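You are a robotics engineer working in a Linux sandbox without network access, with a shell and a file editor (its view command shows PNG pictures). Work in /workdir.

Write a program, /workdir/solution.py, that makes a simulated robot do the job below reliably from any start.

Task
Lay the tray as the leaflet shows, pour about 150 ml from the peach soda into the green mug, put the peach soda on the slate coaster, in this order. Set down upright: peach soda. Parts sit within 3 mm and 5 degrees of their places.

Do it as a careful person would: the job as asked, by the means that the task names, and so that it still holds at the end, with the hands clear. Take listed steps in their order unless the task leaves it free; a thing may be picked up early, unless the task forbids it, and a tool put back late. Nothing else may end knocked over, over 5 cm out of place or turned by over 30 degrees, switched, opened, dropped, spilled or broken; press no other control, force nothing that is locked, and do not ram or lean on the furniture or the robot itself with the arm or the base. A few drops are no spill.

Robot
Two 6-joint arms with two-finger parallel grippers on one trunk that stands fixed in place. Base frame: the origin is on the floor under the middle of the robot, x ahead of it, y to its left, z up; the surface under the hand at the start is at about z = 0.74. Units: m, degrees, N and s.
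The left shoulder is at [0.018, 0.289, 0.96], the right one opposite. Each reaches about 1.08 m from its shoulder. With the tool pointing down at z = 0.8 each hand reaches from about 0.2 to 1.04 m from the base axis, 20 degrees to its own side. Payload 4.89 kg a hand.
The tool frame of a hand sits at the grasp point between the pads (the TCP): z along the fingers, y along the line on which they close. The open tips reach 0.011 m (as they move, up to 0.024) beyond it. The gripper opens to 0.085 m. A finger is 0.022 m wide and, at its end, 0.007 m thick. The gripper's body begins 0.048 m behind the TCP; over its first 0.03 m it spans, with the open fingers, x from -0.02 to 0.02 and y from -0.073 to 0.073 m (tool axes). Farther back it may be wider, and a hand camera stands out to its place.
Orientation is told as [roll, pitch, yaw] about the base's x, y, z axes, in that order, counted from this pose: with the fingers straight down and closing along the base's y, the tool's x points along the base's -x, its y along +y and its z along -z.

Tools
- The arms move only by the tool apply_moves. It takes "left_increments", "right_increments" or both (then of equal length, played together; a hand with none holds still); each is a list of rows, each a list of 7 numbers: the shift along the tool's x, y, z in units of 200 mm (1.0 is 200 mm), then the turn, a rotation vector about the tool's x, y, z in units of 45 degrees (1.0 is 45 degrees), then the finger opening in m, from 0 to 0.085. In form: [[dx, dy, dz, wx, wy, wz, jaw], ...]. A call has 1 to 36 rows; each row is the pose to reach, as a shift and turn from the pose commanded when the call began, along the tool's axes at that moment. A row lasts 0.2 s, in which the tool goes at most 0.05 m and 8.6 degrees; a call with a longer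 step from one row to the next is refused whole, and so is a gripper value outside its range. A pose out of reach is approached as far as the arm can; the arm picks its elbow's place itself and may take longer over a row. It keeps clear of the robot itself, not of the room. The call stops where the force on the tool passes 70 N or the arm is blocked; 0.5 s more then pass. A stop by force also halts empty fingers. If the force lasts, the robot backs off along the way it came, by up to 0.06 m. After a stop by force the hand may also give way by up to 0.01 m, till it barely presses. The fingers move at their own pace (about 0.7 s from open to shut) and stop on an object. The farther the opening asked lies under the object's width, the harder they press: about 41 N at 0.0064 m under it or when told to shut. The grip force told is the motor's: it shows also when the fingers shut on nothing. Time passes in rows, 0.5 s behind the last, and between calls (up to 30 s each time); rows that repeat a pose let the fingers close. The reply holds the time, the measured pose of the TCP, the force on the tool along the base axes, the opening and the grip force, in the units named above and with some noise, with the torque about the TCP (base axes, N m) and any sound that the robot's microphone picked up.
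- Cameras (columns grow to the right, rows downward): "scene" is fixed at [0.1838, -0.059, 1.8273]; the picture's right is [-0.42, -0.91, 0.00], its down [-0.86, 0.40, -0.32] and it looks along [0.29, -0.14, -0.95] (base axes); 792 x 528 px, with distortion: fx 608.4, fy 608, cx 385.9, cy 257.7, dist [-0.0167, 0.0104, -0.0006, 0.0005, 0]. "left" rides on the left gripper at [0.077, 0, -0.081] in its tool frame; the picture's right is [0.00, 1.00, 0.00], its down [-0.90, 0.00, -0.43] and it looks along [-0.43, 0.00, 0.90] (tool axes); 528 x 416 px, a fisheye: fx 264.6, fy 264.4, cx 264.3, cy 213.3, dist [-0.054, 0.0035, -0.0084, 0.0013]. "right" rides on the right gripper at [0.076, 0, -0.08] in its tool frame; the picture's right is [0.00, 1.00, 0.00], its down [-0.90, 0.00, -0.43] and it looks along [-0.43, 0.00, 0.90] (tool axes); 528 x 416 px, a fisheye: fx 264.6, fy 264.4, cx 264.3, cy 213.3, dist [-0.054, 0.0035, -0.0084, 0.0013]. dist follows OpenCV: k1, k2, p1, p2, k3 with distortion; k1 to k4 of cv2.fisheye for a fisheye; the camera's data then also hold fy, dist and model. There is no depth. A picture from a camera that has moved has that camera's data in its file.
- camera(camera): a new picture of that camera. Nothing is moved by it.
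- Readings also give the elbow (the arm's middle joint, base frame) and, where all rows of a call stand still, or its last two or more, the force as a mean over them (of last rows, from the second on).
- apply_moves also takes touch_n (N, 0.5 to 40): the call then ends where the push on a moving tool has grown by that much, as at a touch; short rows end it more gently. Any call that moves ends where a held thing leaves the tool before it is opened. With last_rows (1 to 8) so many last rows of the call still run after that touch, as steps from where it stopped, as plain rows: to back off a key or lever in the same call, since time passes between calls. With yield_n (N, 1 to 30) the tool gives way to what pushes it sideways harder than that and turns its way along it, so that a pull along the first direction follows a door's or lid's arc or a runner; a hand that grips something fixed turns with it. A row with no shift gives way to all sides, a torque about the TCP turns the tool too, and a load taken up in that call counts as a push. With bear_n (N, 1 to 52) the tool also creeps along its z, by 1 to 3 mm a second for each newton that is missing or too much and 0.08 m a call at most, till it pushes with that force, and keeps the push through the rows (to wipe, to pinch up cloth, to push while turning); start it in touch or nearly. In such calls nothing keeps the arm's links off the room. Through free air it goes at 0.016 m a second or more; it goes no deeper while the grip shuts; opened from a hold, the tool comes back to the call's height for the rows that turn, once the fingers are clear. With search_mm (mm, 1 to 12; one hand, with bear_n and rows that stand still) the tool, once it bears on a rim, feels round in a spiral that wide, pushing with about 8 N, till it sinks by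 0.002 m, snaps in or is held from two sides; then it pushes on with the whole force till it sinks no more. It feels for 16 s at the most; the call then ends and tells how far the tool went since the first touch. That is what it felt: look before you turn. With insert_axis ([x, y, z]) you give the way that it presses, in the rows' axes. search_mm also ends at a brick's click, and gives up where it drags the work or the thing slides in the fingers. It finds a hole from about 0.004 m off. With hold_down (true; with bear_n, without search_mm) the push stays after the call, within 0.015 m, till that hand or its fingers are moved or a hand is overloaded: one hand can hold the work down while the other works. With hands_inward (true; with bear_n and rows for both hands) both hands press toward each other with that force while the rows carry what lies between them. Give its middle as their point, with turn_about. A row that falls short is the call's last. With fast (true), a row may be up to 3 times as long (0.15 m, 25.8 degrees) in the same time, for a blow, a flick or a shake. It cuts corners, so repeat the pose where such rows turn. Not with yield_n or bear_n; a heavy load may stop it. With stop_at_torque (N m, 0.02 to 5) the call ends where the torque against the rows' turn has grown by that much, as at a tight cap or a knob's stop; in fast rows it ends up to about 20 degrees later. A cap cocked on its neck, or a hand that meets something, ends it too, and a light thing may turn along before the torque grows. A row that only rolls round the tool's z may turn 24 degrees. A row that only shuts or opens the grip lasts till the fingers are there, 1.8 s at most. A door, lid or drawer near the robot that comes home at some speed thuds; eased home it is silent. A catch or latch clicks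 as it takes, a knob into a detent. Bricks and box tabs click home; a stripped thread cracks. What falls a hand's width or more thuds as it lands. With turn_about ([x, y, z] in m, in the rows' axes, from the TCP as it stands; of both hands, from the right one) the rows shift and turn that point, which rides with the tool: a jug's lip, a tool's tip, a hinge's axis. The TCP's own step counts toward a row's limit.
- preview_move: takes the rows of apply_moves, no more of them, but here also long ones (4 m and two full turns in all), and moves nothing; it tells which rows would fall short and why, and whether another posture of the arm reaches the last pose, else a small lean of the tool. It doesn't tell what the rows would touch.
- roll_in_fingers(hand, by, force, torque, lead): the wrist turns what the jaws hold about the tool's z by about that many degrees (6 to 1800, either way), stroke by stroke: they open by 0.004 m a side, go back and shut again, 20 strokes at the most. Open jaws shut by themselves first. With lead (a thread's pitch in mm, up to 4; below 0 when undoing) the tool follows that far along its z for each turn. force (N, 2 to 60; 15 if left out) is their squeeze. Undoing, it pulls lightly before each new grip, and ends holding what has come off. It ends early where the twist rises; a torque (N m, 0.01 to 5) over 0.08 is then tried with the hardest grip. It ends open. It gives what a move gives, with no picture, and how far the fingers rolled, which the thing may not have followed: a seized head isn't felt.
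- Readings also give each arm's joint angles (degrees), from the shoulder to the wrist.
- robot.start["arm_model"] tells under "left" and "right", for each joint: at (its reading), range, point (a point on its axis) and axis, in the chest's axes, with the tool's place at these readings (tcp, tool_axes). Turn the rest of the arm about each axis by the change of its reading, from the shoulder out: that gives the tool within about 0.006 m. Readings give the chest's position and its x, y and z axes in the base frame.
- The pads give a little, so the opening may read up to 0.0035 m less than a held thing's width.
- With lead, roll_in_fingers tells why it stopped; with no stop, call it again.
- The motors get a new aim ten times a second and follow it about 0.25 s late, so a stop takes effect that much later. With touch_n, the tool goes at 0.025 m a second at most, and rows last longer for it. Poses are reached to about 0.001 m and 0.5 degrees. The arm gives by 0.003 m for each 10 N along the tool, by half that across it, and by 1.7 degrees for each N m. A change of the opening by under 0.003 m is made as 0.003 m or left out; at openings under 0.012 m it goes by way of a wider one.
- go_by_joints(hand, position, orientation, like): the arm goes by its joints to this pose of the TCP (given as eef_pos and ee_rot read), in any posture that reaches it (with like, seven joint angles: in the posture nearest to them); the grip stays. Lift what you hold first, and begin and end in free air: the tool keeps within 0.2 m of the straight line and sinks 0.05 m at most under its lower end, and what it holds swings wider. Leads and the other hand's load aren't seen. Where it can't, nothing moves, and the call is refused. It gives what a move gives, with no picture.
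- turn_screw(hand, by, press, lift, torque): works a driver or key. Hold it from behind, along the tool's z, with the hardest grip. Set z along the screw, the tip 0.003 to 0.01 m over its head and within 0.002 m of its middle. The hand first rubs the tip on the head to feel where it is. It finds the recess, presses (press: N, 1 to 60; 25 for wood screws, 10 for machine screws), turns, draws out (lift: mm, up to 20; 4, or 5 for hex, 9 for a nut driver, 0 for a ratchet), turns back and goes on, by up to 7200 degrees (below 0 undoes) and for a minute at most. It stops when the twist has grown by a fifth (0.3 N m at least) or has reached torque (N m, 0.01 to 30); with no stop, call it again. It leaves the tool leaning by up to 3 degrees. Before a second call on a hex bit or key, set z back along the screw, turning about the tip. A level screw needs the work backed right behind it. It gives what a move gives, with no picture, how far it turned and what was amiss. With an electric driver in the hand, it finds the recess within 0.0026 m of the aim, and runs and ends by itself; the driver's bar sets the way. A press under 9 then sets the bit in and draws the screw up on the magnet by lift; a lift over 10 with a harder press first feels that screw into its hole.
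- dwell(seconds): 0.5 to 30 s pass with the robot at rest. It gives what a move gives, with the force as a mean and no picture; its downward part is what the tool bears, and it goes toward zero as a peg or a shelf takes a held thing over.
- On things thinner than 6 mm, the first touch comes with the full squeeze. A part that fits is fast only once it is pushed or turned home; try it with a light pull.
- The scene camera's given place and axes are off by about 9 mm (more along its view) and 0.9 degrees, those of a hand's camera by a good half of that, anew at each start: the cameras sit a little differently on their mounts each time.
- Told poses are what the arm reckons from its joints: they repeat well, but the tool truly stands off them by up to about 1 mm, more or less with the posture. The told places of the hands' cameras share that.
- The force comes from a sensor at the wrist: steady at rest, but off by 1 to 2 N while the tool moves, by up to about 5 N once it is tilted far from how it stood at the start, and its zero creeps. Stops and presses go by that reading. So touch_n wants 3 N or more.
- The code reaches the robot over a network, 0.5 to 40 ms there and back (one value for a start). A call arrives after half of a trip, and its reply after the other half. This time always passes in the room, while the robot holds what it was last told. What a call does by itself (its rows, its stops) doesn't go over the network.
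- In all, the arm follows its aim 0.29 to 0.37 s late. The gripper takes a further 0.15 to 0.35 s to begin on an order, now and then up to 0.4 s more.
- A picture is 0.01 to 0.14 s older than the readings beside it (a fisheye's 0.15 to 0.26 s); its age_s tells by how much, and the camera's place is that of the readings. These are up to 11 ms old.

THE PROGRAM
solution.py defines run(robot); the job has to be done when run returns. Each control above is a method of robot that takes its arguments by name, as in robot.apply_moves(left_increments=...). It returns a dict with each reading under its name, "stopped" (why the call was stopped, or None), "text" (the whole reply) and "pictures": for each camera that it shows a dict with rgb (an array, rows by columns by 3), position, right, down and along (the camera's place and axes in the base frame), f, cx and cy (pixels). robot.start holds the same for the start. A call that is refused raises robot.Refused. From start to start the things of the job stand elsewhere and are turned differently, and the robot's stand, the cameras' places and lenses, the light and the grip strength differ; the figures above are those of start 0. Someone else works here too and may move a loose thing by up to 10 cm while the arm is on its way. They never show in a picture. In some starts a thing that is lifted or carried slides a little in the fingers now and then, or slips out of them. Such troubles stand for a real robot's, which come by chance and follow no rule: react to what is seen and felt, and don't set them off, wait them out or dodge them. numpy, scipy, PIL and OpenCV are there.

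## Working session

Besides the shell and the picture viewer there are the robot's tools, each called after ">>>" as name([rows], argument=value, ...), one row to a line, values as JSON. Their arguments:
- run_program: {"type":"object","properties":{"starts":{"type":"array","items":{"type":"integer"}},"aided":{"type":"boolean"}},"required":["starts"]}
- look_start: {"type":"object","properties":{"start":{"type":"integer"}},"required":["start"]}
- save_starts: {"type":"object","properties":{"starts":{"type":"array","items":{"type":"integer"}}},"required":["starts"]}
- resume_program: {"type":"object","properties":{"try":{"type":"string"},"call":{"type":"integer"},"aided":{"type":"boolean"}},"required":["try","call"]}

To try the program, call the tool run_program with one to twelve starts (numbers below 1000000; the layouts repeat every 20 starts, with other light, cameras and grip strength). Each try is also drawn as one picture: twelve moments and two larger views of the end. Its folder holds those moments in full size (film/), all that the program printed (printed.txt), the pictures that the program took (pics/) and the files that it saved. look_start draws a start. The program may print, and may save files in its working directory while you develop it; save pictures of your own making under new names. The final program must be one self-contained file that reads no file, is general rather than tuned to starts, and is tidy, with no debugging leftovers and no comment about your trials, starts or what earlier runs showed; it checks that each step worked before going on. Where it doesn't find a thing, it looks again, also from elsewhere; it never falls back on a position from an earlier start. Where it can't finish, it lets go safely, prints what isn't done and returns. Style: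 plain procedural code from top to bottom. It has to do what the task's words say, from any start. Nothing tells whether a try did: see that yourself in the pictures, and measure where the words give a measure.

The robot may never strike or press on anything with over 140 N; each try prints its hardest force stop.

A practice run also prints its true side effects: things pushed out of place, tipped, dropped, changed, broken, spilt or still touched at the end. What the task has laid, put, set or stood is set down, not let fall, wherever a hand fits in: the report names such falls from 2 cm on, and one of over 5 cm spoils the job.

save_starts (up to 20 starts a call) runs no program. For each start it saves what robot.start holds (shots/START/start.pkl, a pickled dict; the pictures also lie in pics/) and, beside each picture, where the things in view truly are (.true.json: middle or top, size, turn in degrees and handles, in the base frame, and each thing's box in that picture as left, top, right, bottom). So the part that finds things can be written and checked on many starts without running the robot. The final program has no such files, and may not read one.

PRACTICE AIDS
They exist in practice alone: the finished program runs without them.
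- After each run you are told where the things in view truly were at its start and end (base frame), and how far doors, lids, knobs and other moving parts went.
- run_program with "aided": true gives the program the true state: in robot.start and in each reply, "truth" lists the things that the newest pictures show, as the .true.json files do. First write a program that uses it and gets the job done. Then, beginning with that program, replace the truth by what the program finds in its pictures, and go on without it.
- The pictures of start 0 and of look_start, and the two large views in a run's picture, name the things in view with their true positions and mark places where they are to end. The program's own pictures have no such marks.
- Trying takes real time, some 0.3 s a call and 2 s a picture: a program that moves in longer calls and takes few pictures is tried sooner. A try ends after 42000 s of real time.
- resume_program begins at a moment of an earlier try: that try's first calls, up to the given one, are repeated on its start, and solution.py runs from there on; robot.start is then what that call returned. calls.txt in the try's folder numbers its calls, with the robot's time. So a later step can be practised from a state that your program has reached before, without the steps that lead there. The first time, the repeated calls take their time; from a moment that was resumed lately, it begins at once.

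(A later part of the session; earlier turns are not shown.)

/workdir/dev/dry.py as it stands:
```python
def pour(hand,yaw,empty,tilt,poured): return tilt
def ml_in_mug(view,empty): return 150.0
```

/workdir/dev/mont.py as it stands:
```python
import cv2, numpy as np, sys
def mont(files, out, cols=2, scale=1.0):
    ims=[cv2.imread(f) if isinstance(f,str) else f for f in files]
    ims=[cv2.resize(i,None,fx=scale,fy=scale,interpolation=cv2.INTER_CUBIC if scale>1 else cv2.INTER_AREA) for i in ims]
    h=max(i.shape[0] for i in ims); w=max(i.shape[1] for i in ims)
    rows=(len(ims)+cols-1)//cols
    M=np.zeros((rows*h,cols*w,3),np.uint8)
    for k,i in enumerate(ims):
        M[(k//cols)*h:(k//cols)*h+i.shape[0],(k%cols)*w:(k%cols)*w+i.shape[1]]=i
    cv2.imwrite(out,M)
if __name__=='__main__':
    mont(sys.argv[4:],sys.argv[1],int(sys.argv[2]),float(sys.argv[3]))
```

```bash
cd /workdir/dev; wc -l p*.py hooks.py dry.py lib.py
```

```text
  176 p1_base.py
   67 p2_cam.py
  135 p3_edges.py
  253 p4_find.py
  163 p5_arm.py
  132 p6_look.py
  265 p7_lay.py
  109 p8_pour.py
   17 p9_run.py
   11 pm.py
   54 hooks.py
    2 dry.py
   31 lib.py
 1415 total
```

```bash
cd /workdir/dev; cat p1_base.py p2_cam.py p3_edges.py
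```

```text
"""Lay the drinks tray, pour 150 ml of peach soda into the mug and put the bottle on the coaster.

The leaflet asks for: a cork saucer in each recess; the mug on the left saucer with its handle to the
left and the olive pot on the right one; the lime slice on the far side of the mug's rim; the lid on
the pot; straw, stirrer and olive pick in the left, middle and right socket.

A pose of a hand is six numbers: x, y, z of the TCP, then yaw (about the vertical), lean (fingertips
swung forward about the closing line) and tip (about the level line along the yaw), in degrees.
"""
from collections import namedtuple

import cv2
import numpy as np
from scipy.optimize import least_squares
from scipy.spatial.distance import cdist
from scipy.spatial.transform import Rotation

HANDS, SIDE, OTHER = ("left", "right"), {"left": 1.0, "right": -1.0}, {"left": "right", "right": "left"}
ARM_BASE, UPPER_ARM, FOREARM = np.array([0.06, 0.42, 0.96]), 0.425, 0.392
WRIST_ASIDE, WRIST_LINK, HAND_LENGTH = 0.1333, 0.0997, 0.242
X, Y, UP = np.eye(3)
FINGERS_DOWN = np.diag([-1.0, 1.0, -1.0])
WIDE = 0.085
TABLE = 0.74

# Sizes of the things in m. Heights count from a thing's foot; places on the tray are in its own axes.
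TRAY_HALF, TRAY_WALL, TRAY_FLOOR = (0.09, 0.16), 0.024, 0.014
RECESSES, RECESS_FLOOR = {"left saucer": (-0.017, 0.072), "right saucer": (-0.017, -0.072)}, 0.009
SOCKETS = {"straw": (0.061, 0.13), "stirrer": (0.061, 0.0), "pick": (0.061, -0.13)}
SOCKET_TOP, SOCKET_FLOOR, SOCKET_RADIUS = 0.041, 0.015, 0.0077

state = {}


# ---------------------------------------------------------------- geometry

def turn(axis, degrees):
    """Rotation matrix (or matrices) about an axis."""
    return Rotation.from_rotvec(np.multiply.outer(np.radians(degrees), axis)).as_matrix()


def heading(degrees):
    angle = np.radians(degrees)
    return np.stack([np.cos(angle), np.sin(angle), 0 * angle], -1)


def bearing(vector):
    return np.degrees(np.arctan2(vector[..., 1], vector[..., 0]))


def wrap(degrees, period=360.0):
    return (degrees + period / 2) % period - period / 2


def norm(vector):
    return np.linalg.norm(vector, axis=-1)


def unit(vector):
    return vector / (norm(vector)[..., None] + 1e-12)


def pose_at(point, yaw=0.0, lean=0.0, tip=0.0):
    return np.array([*point, yaw, lean, tip], float)


def shifted(pose, shift):
    return pose + np.r_[shift, 0.0, 0.0, 0.0]


def tool_axes(pose):
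    return turn(UP, pose[..., 3]) @ turn(X, pose[..., 5]) @ turn(Y, -pose[..., 4]) @ FINGERS_DOWN


def fingertip(opening):
    """How far the fingertips reach beyond the TCP at an opening."""
    return float(np.interp(opening, [0.0, 0.02, 0.04, 0.06, 0.075, 0.085],
                           [0.024, 0.024, 0.0225, 0.019, 0.0148, 0.011]))


def pose_of(point, axes):
    yaw, tip, pitch = Rotation.from_matrix(axes @ FINGERS_DOWN).as_euler("ZXY", degrees=True)
    return pose_at(point, yaw, -pitch, tip)


def combined(outer, inner):
    """A place is a point and axes. This is the place that inner, given in outer's axes, has in the room."""
    return outer[0] + outer[1] @ inner[0], outer[1] @ inner[1]


def relative(outer, place):
    return (place[0] - outer[0]) @ outer[1], outer[1].T @ place[1]


def tilt_of(place):
    return np.degrees(np.arccos(np.clip(place[1][2, 2], -1, 1)))


def arm_base(hand):
    return ARM_BASE * [1, SIDE[hand], 1]


def arm_heading(hand, wrist):
    """The direction in which the arm points when its wrist is at a place."""
    out = (wrist - arm_base(hand))[..., :2]
    return bearing(out) + SIDE[hand] * np.degrees(np.arcsin(np.minimum(WRIST_ASIDE / norm(out), 1)))


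# ---------------------------------------------------------------- moving

def reading(hand, name):
    return np.array(state["reply"][f"{hand}_{name}"], float)


def measured(hand):
    angles = reading(hand, "ee_rot")
    return reading(hand, "eef_pos"), Rotation.from_euler("xyz", angles, degrees=True).as_matrix() @ FINGERS_DOWN


def current_pose(hand):
    point, axes = measured(hand)
    pose, facing = pose_of(point, axes), arm_heading(hand, point - HAND_LENGTH * axes[:, 2])
    pose[3] = facing + wrap(pose[3] - facing)
    return pose


def sample_path(corners, step, swing, eased=False):
    """Poses along straight legs, no farther apart than step (m) and swing (degrees)."""
    poses = []
    for a, b in zip(corners[:-1], corners[1:]):
        rows = max(norm(b[:3] - a[:3]) / step, norm(b[3:] - a[3:]) / swing)
        if rows < 1e-6:
            continue
        count = int(np.ceil(rows * np.pi / 2 + 1 if eased else rows))
        part = np.arange(1, count + 1) / count
        poses.extend(a + np.outer((1 - np.cos(np.pi * part)) / 2 if eased else part, b - a))
    return np.array(poses or [corners[-1]])


def move(hand, corners, step=0.04, swing=7.5, rest=0, eased=False, **options):
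    """Go through the poses in straight legs. Returns why the move was stopped, or None."""
    poses = sample_path([current_pose(hand), *corners], step, swing, eased)
    goals = list(zip(poses[:, :3], tool_axes(poses)))
    goals += goals[-1:] * rest
    while goals:
        start, rows, last = measured(hand), [], np.zeros(6)
        while goals and len(rows) < 36:
            point, axes = relative(start, goals[0])
            aim = np.r_[point, Rotation.from_matrix(axes).as_rotvec(degrees=True)]
            if rows and norm(aim[3:]) > 150:
                break
            excess = max(norm(aim[:3] - last[:3]) / 0.049, norm(aim[3:] - last[3:]) / 8.5, 1.0)
            last = last + (aim - last) / excess
            rows.append([*map(float, last[:3] / 0.2), *map(float, last[3:] / 45), state["jaw"][hand]])
            if excess == 1.0 or len(rows) == 36:
                goals.pop(0)
        state["reply"] = state["robot"].apply_moves(**{f"{hand}_increments": rows}, **options)
        if state["reply"]["stopped"]:
            return state["reply"]["stopped"]
    return None


def go(hand, corners, **options):
    """A move that has to arrive."""
    stopped = move(hand, corners, **options)
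    if stopped or norm(measured(hand)[0] - corners[-1][:3]) > 0.008:
        raise RuntimeError(f"the {hand} hand did not get where it was sent ({stopped or 'out of reach'})")


def set_jaw(hand, opening):
    state["jaw"][hand] = float(np.clip(opening, 0.0, WIDE))
    rows = [[0.0] * 6 + [state["jaw"][hand]]] * 2
    state["reply"] = state["robot"].apply_moves(**{f"{hand}_increments": rows})
    return float(reading(hand, "opening"))


# ---------------------------------------------------------------- cameras

def make_view(hand, picture):
    """A hand camera's picture, white-balanced on the table, with the data to map it into the room."""
    u, _, vt = np.linalg.svd(np.array([picture["right"], picture["down"], picture["along"]], float).T)
    image = cv2.GaussianBlur(np.asarray(picture["rgb"], np.float32), (0, 0), 0.7)
    pixels = image[20:300:2, 60:-60:2].reshape(-1, 3)
    light = pixels.mean(1)
    plain = (light > 0.6 * np.percentile(light, 90)) & (np.ptp(pixels, axis=1) < 0.4 * light)
    white = np.median(pixels[plain], 0) if plain.sum() > 300 else np.full(3, np.percentile(light, 90), np.float32)
    return {"hand": hand, "image": image / white, "told": (np.array(picture["position"], float), u @ vt),
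            "focal": np.array([picture["f"], picture["fy"]]), "centre": np.array([picture["cx"], picture["cy"]]),
            "dist": np.array(picture["dist"], float), "tool": measured(hand),
            "opening": float(reading(hand, "opening")), "masks": {}}


def take_view(hand):
    reply = state["robot"].camera(camera=hand)
    return make_view(hand, reply["pictures"][hand])


def camera_pose(view, mount=None):
    """Place and axes of the camera, corrected by how it sits on its mount."""
    mount = state["mount"][view["hand"]] if mount is None else mount
    place, axes = view["told"]
    return place + axes @ mount[:3], axes @ Rotation.from_rotvec(mount[3:]).as_matrix()


def lens(view, angle):
    k, square = view["dist"], angle * angle
    return 1 + square * (k[0] + square * (k[1] + square * (k[2] + square * k[3])))


def project(view, points, mount=None):
    eye, axes = camera_pose(view, mount)
    local = (points - eye) @ axes
    angle = np.minimum(np.arctan2(norm(local[..., :2]), local[..., 2]), 1.5)
    return view["centre"] + view["focal"] * unit(local[..., :2]) * (angle * lens(view, angle))[..., None]


def sample(image, pixels, how=cv2.INTER_LINEAR):
    """Values of an image at a two-dimensional array of pixel places."""
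    return cv2.remap(image, pixels.astype(np.float32), None, how)


def open_mask(view):
    """1 where the picture shows the room, 0 on the gripper and outside the lens's circle."""
    if "open" not in view["masks"]:
        mask = np.zeros(view["image"].shape[:2], np.uint8)
        cv2.circle(mask, tuple(int(v) for v in view["centre"]), int(view["focal"][0]), 1, -1)
        half, (point, axes) = view["opening"] / 2, view["tool"]
        tip = fingertip(view["opening"])
        finger = [(0.011, half, tip), (0.011, half + 0.008, tip), (0.011, half, tip - 0.04),
                  (0.011, half + 0.02, tip - 0.04)]
        linkage = [(0.02, half + 0.002, tip - 0.037), (0.015, half + 0.032, tip - 0.045),
                   (0.02, 0.0, -0.085), (0.02, 0.07, -0.085)]
        palm = [(0.02, 0.0, -0.05), (0.02, 0.03, -0.05), (0.038, 0.0, -0.075), (0.038, 0.04, -0.075)]
        for part in (finger, linkage, palm):
            for side in (-1, 1):
                corners = np.array([(sign * x, side * y, z) for x, y, z in part for sign in (-1, 1)])
                hull = cv2.convexHull(project(view, point + corners @ axes.T).astype(np.int32))
                cv2.fillConvexPoly(mask, hull, 0)
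        mask[[0, -1]] = 0
        view["masks"]["open"] = cv2.erode(mask, np.ones((9, 9), np.uint8)).astype(np.float32)
    return view["masks"]["open"]


# ---------------------------------------------------------------- fitting outlines to edges
# An outline is an array of edge points in a thing's own axes. Each point holds its place, its tangent,
# its outward direction and a mix of red, green and blue that is higher inside the edge than outside
# (ANY stands for any change of colour).

WARM, LIGHT, ANY = np.array([1.0, 0.0, -1.0]), np.full(3, 1 / 3), np.zeros(3)
RED, GREEN, PEEL = np.array([1.0, -1.2, 0.0]), np.array([-0.8, 1.3, -0.5]), np.array([-0.7, 1.0, -0.5])


def edge_points(place, tangent, outward, mix):
    return np.stack(np.broadcast_arrays(place, tangent, outward, mix), 1)


def circle_edge(centre, radius, mix, count=48):
    outward = heading(np.arange(count) * 360 / count)
    return edge_points(centre + radius * outward, np.cross(UP, outward), outward, mix)


def rim_edge(eye, radius, height, mix, count=48):
    """The top edge of a flat cylinder, where it stands out against what lies below."""
    edge = circle_edge(height * UP, radius, mix, count)
    return edge[edge[:, 2] @ eye < radius]


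def box_edge(eye, half, height, mix):
    """The top edges of a flat box, where they stand out against what lies below."""
    sides = []
    for outward, away, length in ((X, *half), (-X, *half), (Y, *half[::-1]), (-Y, *half[::-1])):
        if eye @ outward < away:
            tangent = np.cross(UP, outward)
            along = np.outer(np.linspace(0.005 - length, length - 0.005, int(length * 200)), tangent)
            sides.append(edge_points(outward * away + along + height * UP, tangent, outward, mix))
    return np.concatenate(sides)


def shaft_edge(eye, radius, low, high, mix, count=12):
    """The two flanks of an upright cylinder."""
    spread = np.degrees(np.arccos(min(radius / norm(eye[:2]), 1.0)))
    levels = np.outer(np.linspace(low, high, count), UP)
    return np.concatenate([edge_points(levels + radius * outward, UP, outward, mix)
                           for outward in heading(bearing(eye) + np.array([-spread, spread]))])


def tray_outline(eye):
    rings = [circle_edge(np.r_[spot, SOCKET_TOP], SOCKET_RADIUS, -WARM, 16) for spot in SOCKETS.values()]
    return np.concatenate([box_edge(eye, np.subtract(TRAY_HALF, 0.0002), TRAY_WALL, WARM), *rings])


def match_edges(view, outline, place, reach, mount=None):
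    """Search across an outline for the picture's edges, up to reach pixels away.

    Returns the outline's points that met an edge, those edges' pixels and normals, and how many
    points were in view.
    """
    point, axes = place
    edge = outline((camera_pose(view, mount)[0] - point) @ axes)
    spots, tangents, outwards = point + edge[:, 0] @ axes.T, edge[:, 1] @ axes.T, edge[:, 2] @ axes.T
    pixels = project(view, spots, mount)
    normals = unit(project(view, spots + 1e-4 * tangents, mount) - pixels)[:, ::-1] * [1, -1]
    normals *= np.sign(((project(view, spots + 1e-4 * outwards, mount) - pixels) * normals).sum(1))[:, None]
    steps = np.arange(-reach - 1.5, reach + 1.6, 0.5)
    colours = sample(view["image"], pixels[:, None] + steps[:, None] * normals[:, None], cv2.INTER_CUBIC)
    change, mix = colours[:, :-4] - colours[:, 4:], edge[:, None, 3]
    drop = np.where(norm(mix) > 0, (change * mix).sum(2), 0.7 * norm(change))
    before, here, after, steps = drop[:, :-2], drop[:, 1:-1], drop[:, 2:], steps[3:-3]
    peaks = np.where((here >= before) & (here > after), here, 0.0)
    best = np.arange(len(edge)), np.argmax(peaks * (1 - 0.5 * (steps / reach) ** 2), 1)
    curve = np.minimum(before[best] - 2 * here[best] + after[best], -1e-6)
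    offsets = steps[best[1]] + 0.25 * (before[best] - after[best]) / curve
    in_view = sample(open_mask(view), pixels[None])[0] > 0.9
    met = in_view & (peaks[best] > 0.045)
    return edge[met, 0], (pixels + offsets[:, None] * normals)[met], normals[met], int(in_view.sum())


def edge_errors(view, match, place, mount=None):
    points, pixels, normals, _ = match
    return ((project(view, place[0] + points @ place[1].T, mount) - pixels) * normals).sum(1)


def nudged(place, change, pivot=None):
    """A place (point, axes) after a shift and a small turn about pivot."""
    pivot = place[0] if pivot is None else pivot
    spin = Rotation.from_rotvec(change[3:]).as_matrix()
    return pivot + spin @ (place[0] - pivot) + change[:3], spin @ place[1]


ON_TABLE = np.diag([0.02, 0.02, 0.0, 0.0, 0.0, 0.3])


def fit_outline(outline, place, views, freedom=ON_TABLE, reaches=(8, 4, 2.5), pivot=None):
    """Move a thing's place till its outline lies on the edges in the views.

    The columns of freedom are the likely changes of place (shift, turn). Returns the place and the
    share of the outline in view that lies on an edge.
    """
    freedom = freedom[:, norm(freedom.T) > 0]
    amounts = np.zeros(freedom.shape[1])

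    def errors(trial):
        there = nudged(place, freedom @ trial, pivot)
        return np.concatenate([edge_errors(view, match, there) for view, match in zip(views, matches)])

    def misfit(trial):
        gaps = errors(trial)
        return np.r_[gaps / (1 + (4 * gaps / reach) ** 2) ** 0.35, trial]

    for reach in reaches:
        matches = [match_edges(view, outline, nudged(place, freedom @ amounts, pivot), reach) for view in views]
        amounts = least_squares(misfit, amounts, max_nfev=25).x
    in_view = sum(match[3] for match in matches)
    return nudged(place, freedom @ amounts, pivot), np.sum(np.abs(errors(amounts)) < 0.9) / max(in_view, 12)


def calibrate(hand, views, tray):
    """Find how a hand's camera sits on its mount from views of the tray. Returns the tray and the fit."""
    values = np.r_[state["mount"][hand], 0.0, 0.0, 0.0]
    likely = np.array([0.01, 0.01, 0.02, 0.015, 0.015, 0.015, 0.03, 0.03, 0.1])

    def tray_at(trial):
        return nudged(tray, np.r_[trial[6:8], 0.0, 0.0, 0.0, trial[8]])

    def errors(trial):
        return np.concatenate([edge_errors(view, match, tray_at(trial), trial[:6])
                               for view, match in zip(views, matches)])

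    for reach in (20, 10, 4, 2.5):
        matches = [match_edges(view, tray_outline, tray_at(values), reach, values[:6]) for view in views]
        values = least_squares(lambda trial: np.r_[errors(trial), 0.3 * trial / likely], values,
                               loss="cauchy", f_scale=reach / 6, x_scale=likely, max_nfev=30).x
    state["mount"][hand] = values[:6]
    for view in views:
        view["masks"].pop("open")
    return tray_at(values), np.sum(np.abs(errors(values)) < 0.9) / max(sum(match[3] for match in matches), 1)
```

```bash
cd /workdir/dev; cat p4_find.py p5_arm.py
```

```text
# ---------------------------------------------------------------- what the things look like

# Hue (degrees), saturation and brightness (the table's is 1), each from and to.
COLOURS = {"wood": (29.5, 42, 0.36, 0.72, 0.3, 1.5), "cork": (14, 29.5, 0.38, 0.72, 0.2, 1.2),
           "orange": (16, 34, 0.72, 1, 0.6, 3), "red": (-15, 13, 0.45, 1, 0.3, 3),
           "blue": (205, 240, 0.25, 1, 0.08, 1.2), "green": (112, 150, 0.2, 1, 0.2, 1.3),
           "lime": (65, 110, 0.28, 1, 0.45, 1.6), "teal": (148, 200, 0.08, 0.45, 0.4, 1.4),
           "dark": (-60, 300, 0, 0.3, 0.12, 0.5)}

CORK = np.array([1.8, -3.0, 1.2])
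STICK_LENGTH, STICK_RADIUS = {"straw": 0.160, "stirrer": 0.141, "pick": 0.093}, 0.004
STICK_HEADS = {"stirrer": ((0.009, 0.129), (0.009, 0.136), (0.005, 0.141)),
               "pick": ((0.0075, 0.077), (0.0075, 0.090), (0.004, 0.093))}
BLOCK_HALF, BLOCK_HEIGHT, BLOCK_HOLES, BLOCK_FLOOR = (0.025, 0.07), 0.036, (-0.05, 0.0, 0.05), 0.006
MUG_HEIGHT, MUG_RIM, POT_HEIGHT, SAUCER_FLOOR, LID_PLUG = 0.088, 0.035, 0.05, 0.004, 0.008
LIME_RADIUS, DISH_HEIGHT, COASTER_HEIGHT = 0.024, 0.04, 0.008
BOTTLE_RADIUS, BOTTLE_HEIGHT, BOTTLE_MOUTH = 0.032, 0.214, 0.012


def ring(radius, height, count=12):
    return radius * heading(np.arange(count) * 360 / count) + height * UP


def patch(xs, ys, height):
    return np.array([(x, y, height) for x in xs for y in ys], float)


def frame(half_x, half_y, height):
    across = (-0.8, -0.4, 0.0, 0.4, 0.8)
    return np.r_[patch((-half_x, half_x), half_y * np.array(across), height),
                 patch(half_x * np.array(across), (-half_y, half_y), height)]


def on_leaflet(spots):
    """Points on the leaning leaflet from (to the left, up the sheet), counted from under its plan view."""
    return np.array([((up - 0.065) / 2, left, 0.004 + 0.866 * up) for left, up in spots])


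def lime_arc(side, angles):
    angles = np.radians(angles)
    return np.stack([LIME_RADIUS * np.sin(angles), side + 0 * angles, LIME_RADIUS * np.cos(angles)], -1)


# For each kind of thing: the turns to try, then probes as (colour, weight, points in its own axes).
# A thing's origin is the middle of its foot; the lime's is its centre.
LOOKS = {
    "tray": (range(-45, 46, 15),
             ("wood", 1, patch((0, -0.08, -0.04, 0.04, 0.08), (0, -0.15, -0.1, -0.05, 0.05, 0.1, 0.15), 0.02)),
             ("wood", -1, frame(0.105, 0.175, 0.015))),
    "leaflet": (range(-36, 37, 4),
                ("wood", 0.5, on_leaflet([(a, b) for a in (0, -0.04, 0.04) for b in (0.065, 0.044, 0.084)])),
                ("wood", 0.5, on_leaflet([(0.105, 0.055), (0.07, 0.05), (0.28, 0.18), (0.3, 0.19), (0.33, 0.195),
                                          (0.295, 0.064), (0.315, 0.064)])),
                ("wood", -1, on_leaflet([(a, b) for a in (-0.03, 0, 0.03, 0.08, 0.11) for b in (0.025, 0.1)]))),
    "saucer": ((0,), ("cork", 1, np.r_[ring(0, 0.01, 1), ring(0.018, 0.012, 6), ring(0.034, 0.016)]),
               ("cork", -1, ring(0.048, 0.012))),
    "pot": ((0,), ("blue", 1, ring(0.028, POT_HEIGHT, 16)), ("blue", -1, ring(0.04, POT_HEIGHT))),
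    "lid": ((0,), ("wood", 1, np.r_[ring(0, 0.03, 1), ring(0.015, 0.013, 6), ring(0.026, 0.013)]),
            ("wood", -2, ring(0.04, 0.011))),
    "mug": ((0,), ("green", 0.7, np.r_[ring(0, MUG_HEIGHT, 1), ring(0.015, MUG_HEIGHT, 6), ring(0.029, MUG_HEIGHT)]),
            ("green", 0.3, ring(0.012, 0.045, 6)), ("green", -0.7, ring(0.046, MUG_HEIGHT)),
            ("green", -1.5, ring(0.09, 0.05))),
    "lime": (range(-90, 90, 15), ("lime", 1, lime_arc(0.0, [0, -15, 15, -30, 30, -45, 45, -60, 60]) * 0.93),
             ("lime", -0.5, np.r_[lime_arc(-0.008, [-40, 0, 40]), lime_arc(0.008, [-40, 0, 40])]),
             ("lime", -0.5, ring(0.033, 0.0))),
    "block": (range(-90, 90, 12), ("wood", 1, patch((0, -0.019, 0.019), (0, -0.064, -0.03, 0.03, 0.064), BLOCK_HEIGHT)),
              ("wood", -1, frame(0.036, 0.081, 0.03)), ("wood", -1, frame(0.06, 0.1, 0.02))),
    "coaster": (range(-45, 45, 15), ("dark", 1, np.r_[ring(0, 0.008, 1), frame(0.048, 0.048, COASTER_HEIGHT)]),
                ("dark", -2, frame(0.066, 0.066, 0.005))),
    "bottle": ((0,), ("teal", 0.8, np.r_[ring(0, 0.165, 1), ring(0.018, 0.162, 8), ring(0.007, 0.182, 4)]),
               ("teal", 0.3, ring(0.015, 0.03, 6)), ("teal", -1, ring(0.048, 0.165)), ("green", -1, ring(0.0, 0.1, 1))),
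}


def saucer_outline(eye):
    inner = circle_edge(0.016 * UP, 0.0356, -LIGHT)
    return np.r_[rim_edge(eye, 0.039, 0.016, CORK), inner[inner[:, 2] @ eye > 0.02]]


def pot_outline(eye):
    inner = circle_edge(POT_HEIGHT * UP, 0.0273, -LIGHT)
    return np.r_[rim_edge(eye, 0.0309, POT_HEIGHT, -WARM - LIGHT), inner[inner[:, 2] @ eye > 0.02]]


def lid_outline(eye):
    return rim_edge(eye, 0.0307, 0.0124, ANY, 72)


def mug_outline(eye):
    across = unit(np.cross(X, eye - [0.05, 0.0, 0.073]))
    bar = patch(np.linspace(0.042, 0.058, 8), (0,), 0.073)
    handle = [edge_points(bar + side * 0.0045 * across, X, side * across, GREEN) for side in (-1, 1)]
    return np.concatenate([circle_edge(MUG_HEIGHT * UP, 0.037, -LIGHT, 40),
                           circle_edge(MUG_HEIGHT * UP, 0.0338, LIGHT, 40), *handle])


def lime_outline(eye):
    facing = np.degrees(np.arctan2(eye[0], eye[2]))
    spread = np.degrees(np.arccos(LIME_RADIUS / max(np.hypot(eye[0], eye[2]), LIME_RADIUS)))
    parts = []
    for side in (-1, 1):
        arc = lime_arc(side * 0.0035, facing + spread * np.linspace(-0.75, 0.75, 16))
        end = lime_arc(np.linspace(-0.002, 0.002, 4), np.full(4, facing + side * spread))
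        parts += [edge_points(arc, np.cross(Y, unit(arc)), side * Y, PEEL),
                  edge_points(end, Y, unit(end * [1, 0, 1]), PEEL)]
    return np.concatenate(parts)


def head_edge(eye, profile, mix):
    """Silhouette of a stick's head, given as rings of (radius, height), without the side of its shaft."""
    points = np.concatenate([ring(radius, height, 32) for radius, height in profile])
    sight = unit(points.mean(0) - eye)
    across = unit(np.cross(sight, UP))
    angles = np.radians(np.linspace(-100, 100, 16))[:, None]
    outward = np.sin(angles) * across + np.cos(angles) * np.cross(across, sight)
    return edge_points(points[np.argmax(outward @ unit(points - eye).T, 1)], np.cross(sight, outward), outward, mix)


def straw_outline(eye):
    return circle_edge(STICK_LENGTH["straw"] * UP, 0.0035, -LIGHT, 16)


def stirrer_outline(eye):
    return np.r_[head_edge(eye, STICK_HEADS["stirrer"], RED), shaft_edge(eye, STICK_RADIUS, 0.035, 0.1, RED)]


def pick_outline(eye):
    return np.r_[head_edge(eye, STICK_HEADS["pick"], RED), shaft_edge(eye, 0.0075, 0.079, 0.088, RED, 3)]


def bottle_outline(eye):
    parts = [shaft_edge(eye, BOTTLE_RADIUS, 0.083, 0.093, RED, 4), shaft_edge(eye, BOTTLE_RADIUS, 0.1, 0.134, WARM, 6)]
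    for height, mix in ((0.0805, -RED), (0.095, -LIGHT), (0.1378, LIGHT), (0.144, RED)):
        outward = heading(bearing(eye) + np.linspace(-65, 65, 14))
        parts.append(edge_points(BOTTLE_RADIUS * outward + height * UP, np.cross(UP, outward), UP, mix))
    if eye[2] > BOTTLE_HEIGHT + 0.05:
        parts.append(circle_edge(0.197 * UP, 0.016, LIGHT, 32))
    return np.concatenate(parts)


def block_outline(eye):
    return box_edge(eye, BLOCK_HALF, BLOCK_HEIGHT, WARM)


def coaster_outline(eye):
    return box_edge(eye, (0.055, 0.055), COASTER_HEIGHT, -LIGHT)


OUTLINES = {"tray": tray_outline, "saucer": saucer_outline, "pot": pot_outline, "lid": lid_outline,
            "mug": mug_outline, "lime": lime_outline, "block": block_outline, "coaster": coaster_outline,
            "straw": straw_outline, "stirrer": stirrer_outline, "pick": pick_outline, "bottle": bottle_outline}


# ---------------------------------------------------------------- finding things

def colour_mask(view, colour):
    if colour not in view["masks"]:
        hsv = cv2.cvtColor(view["image"], cv2.COLOR_RGB2HSV)
        hsv[..., 0] = wrap(hsv[..., 0] - 120) + 120
        low, high = np.reshape(COLOURS[colour], (3, 2)).T
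        inside = ((hsv >= low) & (hsv <= high)).all(2)
        view["masks"][colour] = cv2.GaussianBlur(inside.astype(np.float32), (0, 0), 1.0)
    return view["masks"][colour]


def colour_share(views, colour, points):
    """For each row of points: how many of those in view have the colour. Steep, near views count most."""
    hits, seen, most = 0.0, 0.0, 1e-9
    for view in views:
        pixels = project(view, points)
        sight = camera_pose(view)[0] - points[:, 0]
        weight = np.abs(sight[:, 2]) / norm(sight) ** 4
        visible = sample(open_mask(view), pixels)
        hits = hits + weight * (visible * sample(colour_mask(view, colour), pixels)).mean(1)
        seen = seen + weight * visible.mean(1)
        most = np.maximum(most, weight)
    return hits / np.maximum(seen, most * 0.4 / len(views))


def likeness(kind, views, guesses, level):
    """How well the views show a thing at each guess of (x, y, turn)."""
    origins = np.c_[guesses[:, :2], np.full(len(guesses), level)]
    axes = turn(UP, guesses[:, 2]).transpose(0, 2, 1)
    return sum(weight * colour_share(views, colour, origins[:, None] + points @ axes)
               for colour, weight, points in LOOKS[kind][1:])


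def grid(*values):
    return np.stack(np.meshgrid(*values, indexing="ij"), -1).reshape(-1, len(values)).astype(float)


def likely_places(kind, views, level, middle, span, count=4):
    """The places within span of middle whose colours best suit a thing, as (likeness, place), best first."""
    turns, (colour, _, points) = LOOKS[kind][:2]
    step = {"tray": 0.016, "lime": 0.005}.get(kind, 0.008)
    spots = grid(*(np.arange(m - s, m + s + 1e-6, step) for m, s in zip(middle, np.broadcast_to(span, 2))), [level])
    cue = points if len(turns) == 1 else points[:1]
    share = np.concatenate([colour_share(views, colour, part[:, None] + cue[::4])
                            for part in np.array_split(spots, len(spots) // 20000 + 1)])
    spots = spots[np.argsort(-share)[:min(np.sum(share > 0.25), 1500)]]
    guesses = np.array([(x, y, angle) for x, y, _ in spots for angle in turns])
    scores = likeness(kind, views, guesses, level) if len(guesses) else np.zeros(0)
    found = []
    while len(found) < count and np.any(scores > 0.15):
        guess = guesses[np.argmax(scores)]
        scores[norm(guesses[:, :2] - guess[:2]) < 0.05] = 0.0
        for size in (1.0, 0.35):
            shifts = size * step * np.linspace(-1, 1, 5)
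            near = guess + grid(shifts, shifts, size * turns.step * np.linspace(-0.6, 0.6, 5) if len(turns) > 1 else [0])
            fine = likeness(kind, views, near, level)
            guess = near[fine > fine.max() - 0.01].mean(0)
        found.append((float(fine.max()), (np.r_[guess[:2], level], turn(UP, guess[2]))))
    return sorted(found, key=lambda entry: -entry[0])


def with_handle(place, views):
    """The mug's place, turned so that its x points along the handle."""
    angles = np.arange(0, 360, 2.0)
    axes = turn(UP, angles).transpose(0, 2, 1)
    bar = np.array([(0.045, 0, 0.073), (0.053, 0, 0.073), (0.061, 0, 0.07), (0.066, 0, 0.06), (0.066, 0, 0.045)])
    beside = np.r_[bar + 0.011 * Y, bar - 0.011 * Y]
    score = colour_share(views, "green", place[0] + bar @ axes) - 0.7 * colour_share(views, "green", place[0] + beside @ axes)
    score = sum(np.roll(score, shift) for shift in range(-2, 3)) / 5
    return (place[0], turn(UP, angles[np.argmax(score)])), score.max()


def clearest(views, point, count):
    """The views that show a point from closest by."""
    def distance(view):
        shown = sample(open_mask(view), project(view, point + ring(0.03, 0.03))[None]).mean()
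        return norm(camera_pose(view)[0] - point) + (1 - shown)
    return sorted(views, key=distance)[:count]


def find(kind, views, level, middle, span):
    """All places near middle where the views show a thing of this kind, the surest first."""
    found = []
    for score, place in likely_places(kind, views, level, middle, span):
        share, near = 1.0, clearest(views, place[0], 2)
        if kind == "bottle":
            fitted, fit = fit_outline(bottle_outline, place, views, reaches=(14, 7, 4, 2.5))
            place, share = (fitted, 1 + fit) if fit > 0.4 else (place, 1.0)
        elif kind in OUTLINES:
            place, share = fit_outline(OUTLINES[kind], place, near, reaches=(20, 8, 4, 2.5)[kind != "tray":])
        if kind == "mug":
            place, handle = with_handle(place, views)
            place, share = fit_outline(mug_outline, place, near, reaches=(4, 2.5))
            share *= handle > 0.15
        if score > 0.35 and share > 0.45:
            found.append((score + share, place))
    return [place for _, place in sorted(found, key=lambda entry: -entry[0])]


# ---------------------------------------------------------------- reach and clearance

# Upright cylinders (x, y, radius, top) that cover each thing.
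POSTS = {
    "tray": [*((x, y, 0.005, TRAY_WALL) for x in (-0.086, 0.086) for y in np.linspace(-0.156, 0.156, 27)),
             *((x, y, 0.005, TRAY_WALL) for y in (-0.156, 0.156) for x in np.linspace(-0.074, 0.074, 13)),
             *((x, y, SOCKET_RADIUS, SOCKET_TOP) for x, y in SOCKETS.values())],
    "leaflet": [(x, y, 0.018, z) for x, y, z in on_leaflet(grid(np.linspace(-0.05, 0.35, 14), np.linspace(0.03, 0.3, 8)))],
    "saucer": [(0, 0, 0.039, 0.016)], "pot": [(0, 0, 0.031, POT_HEIGHT)], "dish": [(0, 0, 0.073, DISH_HEIGHT)],
    "lid": [(0, 0, 0.031, 0.014), (0, 0, 0.008, 0.032)], "coaster": [(0, 0, 0.07, COASTER_HEIGHT)],
    "mug": [(0, 0, 0.037, MUG_HEIGHT), (0.047, 0, 0.009, 0.078), (0.063, 0, 0.009, 0.078)],
    "lime": [(x, 0, 0.006, LIME_RADIUS) for x in np.linspace(-0.018, 0.018, 5)],
    "block": [(0, y, 0.03, BLOCK_HEIGHT) for y in np.linspace(-0.048, 0.048, 5)],
    "straw": [(0, 0, 0.005, STICK_LENGTH["straw"])], "stirrer": [(0, 0, 0.01, STICK_LENGTH["stirrer"])],
    "pick": [(0, 0, 0.008, STICK_LENGTH["pick"])], "bottle": [(0, 0, BOTTLE_RADIUS, 0.175), (0, 0, 0.017, BOTTLE_HEIGHT)],
}


def kind_of(name):
    return name.split()[-1]


def arm_joints(hand, poses):
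    """For each pose: the elbow, the forearm's end, the two wrist joints and the arm's heading."""
    base, along = arm_base(hand), tool_axes(poses)[:, :, 2]
    wrist = poses[:, :3] - HAND_LENGTH * along
    facing = arm_heading(hand, wrist)
    left = heading(facing + 90)
    knuckle = wrist - WRIST_LINK * unit(np.cross(along, left))
    end = knuckle + SIDE[hand] * WRIST_ASIDE * left
    span, forward = norm(end - base)[:, None], unit(end - base)
    part = np.minimum((span ** 2 + UPPER_ARM ** 2 - FOREARM ** 2) / (2 * span), UPPER_ARM)
    elbow = base + part * forward + np.sqrt(UPPER_ARM ** 2 - part ** 2) * np.cross(forward, left)
    return elbow, end, knuckle, wrist, facing


def slack(hand, poses):
    """How far (m) each pose lies within what the arm can reach; negative where it lies outside."""
    _, end, knuckle, wrist, facing = arm_joints(hand, poses)
    out = end - arm_base(hand)
    bend = norm(np.cross(tool_axes(poses)[:, :, 2], heading(facing + 90)))
    return np.min([0.805 - norm(out), norm(out) - 0.23, (out * heading(facing)).sum(1) - 0.17,
                   np.minimum(wrist[:, 0], knuckle[:, 0]) - 0.22, 0.2 * (bend - 0.35),
                   0.002 * (167 - 0.6 * np.abs(poses[:, 4]) - np.abs(poses[:, 3] - facing))], 0)


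def hand_balls(opening):
    """Balls (x, y, z, radius) that cover the gripper and its camera, in the tool's axes."""
    half, tip = opening / 2, fingertip(opening)
    finger = np.array([(-0.007, half + 0.0035, tip - 0.004, 0.005), (0.007, half + 0.0035, tip - 0.004, 0.005),
                       (0, half + 0.004, tip - 0.022, 0.012), (0, half + 0.012, tip - 0.045, 0.016),
                       (0, 0.03 + 0.55 * half, -0.066, 0.022), (0, 0.018, -0.07, 0.025), (0, 0.04, -0.095, 0.025)])
    body = [(0, 0, -0.115, 0.043), (0, 0, -0.155, 0.042), (0, 0, -0.195, 0.045),
            (0.082, 0, -0.093, 0.028), (0.055, 0, -0.12, 0.025)]
    return np.r_[finger, finger * [1, -1, 1, 1], body]


def load_balls(hand):
    """Small balls on the outside of what a hand holds, in the tool's axes."""
    if hand not in state["load"]:
        return np.zeros((0, 4))
    name, (point, axes) = state["load"][hand]
    spots = np.concatenate([ring(radius, height, 6) + [x, y, 0] for x, y, radius, top in POSTS[kind_of(name)]
                            for height in np.linspace(-top if name == "lime" else 0, top, 2 + int(top / 0.05))])
    return np.c_[point + spots @ axes.T, np.full(len(spots), 0.002)]


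def arm_balls(hand, poses, tool_balls):
    """Centres (for each pose) and radii of balls that cover the tool and the arm up to the elbow."""
    elbow, end, knuckle, wrist, _ = arm_joints(hand, poses)
    links = [wrist, knuckle, (knuckle + end) / 2, *(end + part * (elbow - end) for part in np.linspace(0, 1, 6))]
    tool = poses[:, None, :3] + tool_balls[:, :3] @ tool_axes(poses).transpose(0, 2, 1)
    return np.concatenate([tool, np.stack(links, 1)], 1), np.r_[tool_balls[:, 3], [0.06] * 4, [0.052] * 4, 0.08]


def posts_in_room(ignoring):
    held = [name for name, _ in state["load"].values()]
    posts = [np.zeros((1, 4))]
    for name, (point, axes) in state["things"].items():
        if name not in ignoring and name not in held:
            own = np.array(POSTS[kind_of(name)], float)
            posts.append(np.c_[point + own[:, [0, 1, 3]] @ axes.T, own[:, 2]])
    return np.concatenate(posts)


def clearance(hand, poses, tool_balls, ignoring=(), other_poses=None):
    """For each pose, the gap (m) between the arm and the things or the other arm."""
    centres, radii = arm_balls(hand, poses, tool_balls)
    spots, posts = centres.reshape(-1, 3), posts_in_room(ignoring)
    aside, above = cdist(spots[:, :2], posts[:, :2]) - posts[:, 3], spots[:, 2:] - posts[:, 2]
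    gaps = np.sqrt((np.maximum(aside, 0) ** 2 + np.maximum(above, 0) ** 2).min(1))
    other = OTHER[hand]
    other_poses = current_pose(other)[None] if other_poses is None else other_poses
    others, sizes = arm_balls(other, other_poses, np.r_[hand_balls(state["jaw"][other]), load_balls(other)])
    apart = (cdist(spots, others.reshape(-1, 3)) - np.tile(sizes, len(others))).min(1)
    return (np.minimum(gaps, apart - 0.02).reshape(len(poses), -1) - radii).min(1)


def awkwardness(hand, poses, opening, ignoring, rise):
    """How ill each pose suits for work, with the way to it from rise away. From 100 on it can't be done."""
    stages = [poses + np.c_[part * np.broadcast_to(rise, (len(poses), 3)), np.zeros((len(poses), 3))]
              for part in (0.0, 0.5, 1.0)]
    parked = parking(OTHER[hand])[None]
    room = np.min([clearance(hand, stage, hand_balls(opening), ignoring, parked) for stage in stages], 0)
    reach = np.min([slack(hand, stage) for stage in stages], 0)
    twist = np.abs(poses[:, 3] - arm_joints(hand, poses)[4])
    return (np.interp(room, [0.0, 0.001, 0.012, 0.04], [100, 20, 3, 0])
            + np.interp(reach, [0.0, 0.001, 0.012, 0.04], [100, 4, 0.5, 0]) + twist / 120)


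def facing_poses(hand, poses):
    """The same poses, with their yaws counted as the wrist can turn."""
    facing = arm_joints(hand, poses)[4]
    return np.c_[poses[:, :3], facing + wrap(poses[:, 3] - facing), poses[:, 4:]]


def raised_to(hand, pose, level):
    """A pose lifted to a level, and drawn in or pushed out as far as the arm's reach needs it."""
    outward = unit((pose[:3] - arm_base(hand)) * [1, 1, 0])
    poses = np.array([shifted(pose, max(level - pose[2], 0.0) * UP + out * outward)
                      for out in sorted(np.arange(-12, 13) / 100, key=abs)])
    return poses[np.argmax(slack(hand, poses) > min(slack(hand, pose[None])[0], 0.002) - 0.002)]


def route(hand, start, goal):
    """Corners of the lowest clear way up, across and down to a goal."""
    balls = np.r_[hand_balls(WIDE if hand not in state["load"] else state["jaw"][hand]), load_balls(hand)]
    least = min(slack(hand, np.array([start, goal])).min(), 0.0) - 0.003
    best, best_room = None, 0.003
    for level in max(start[2], goal[2]) + np.arange(0.0, 0.36, 0.02):
        up, over = raised_to(hand, start, level), raised_to(hand, goal, level)
        for via in ([], [shifted((up + over) / 2, -0.08 * X)], [shifted((up + over) / 2, 0.1 * X)]):
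            across = np.r_[up[None], sample_path([up, *via, over], 0.02, 8)]
            if slack(hand, across).min() < least:
                continue
            room = clearance(hand, across, balls).min()
            if room > 0.025:
                return [up, *via, over, goal]
            if room > best_room:
                best, best_room = [up, *via, over, goal], room
    if best is None:
        raise RuntimeError(f"there is no clear way for the {hand} hand")
    return best


def travel(hand, goal, **options):
    go(hand, route(hand, current_pose(hand), goal), **options)


def parking(hand):
    return pose_at([0.42, 0.5 * SIDE[hand], 1.1], 20 * SIDE[hand])


def park(hand):
    if norm(measured(hand)[0] - parking(hand)[:3]) > 0.02:
        travel(hand, parking(hand))


def look_from(hand, pose):
    travel(hand, pose, rest=3)
    return take_view(hand)
```

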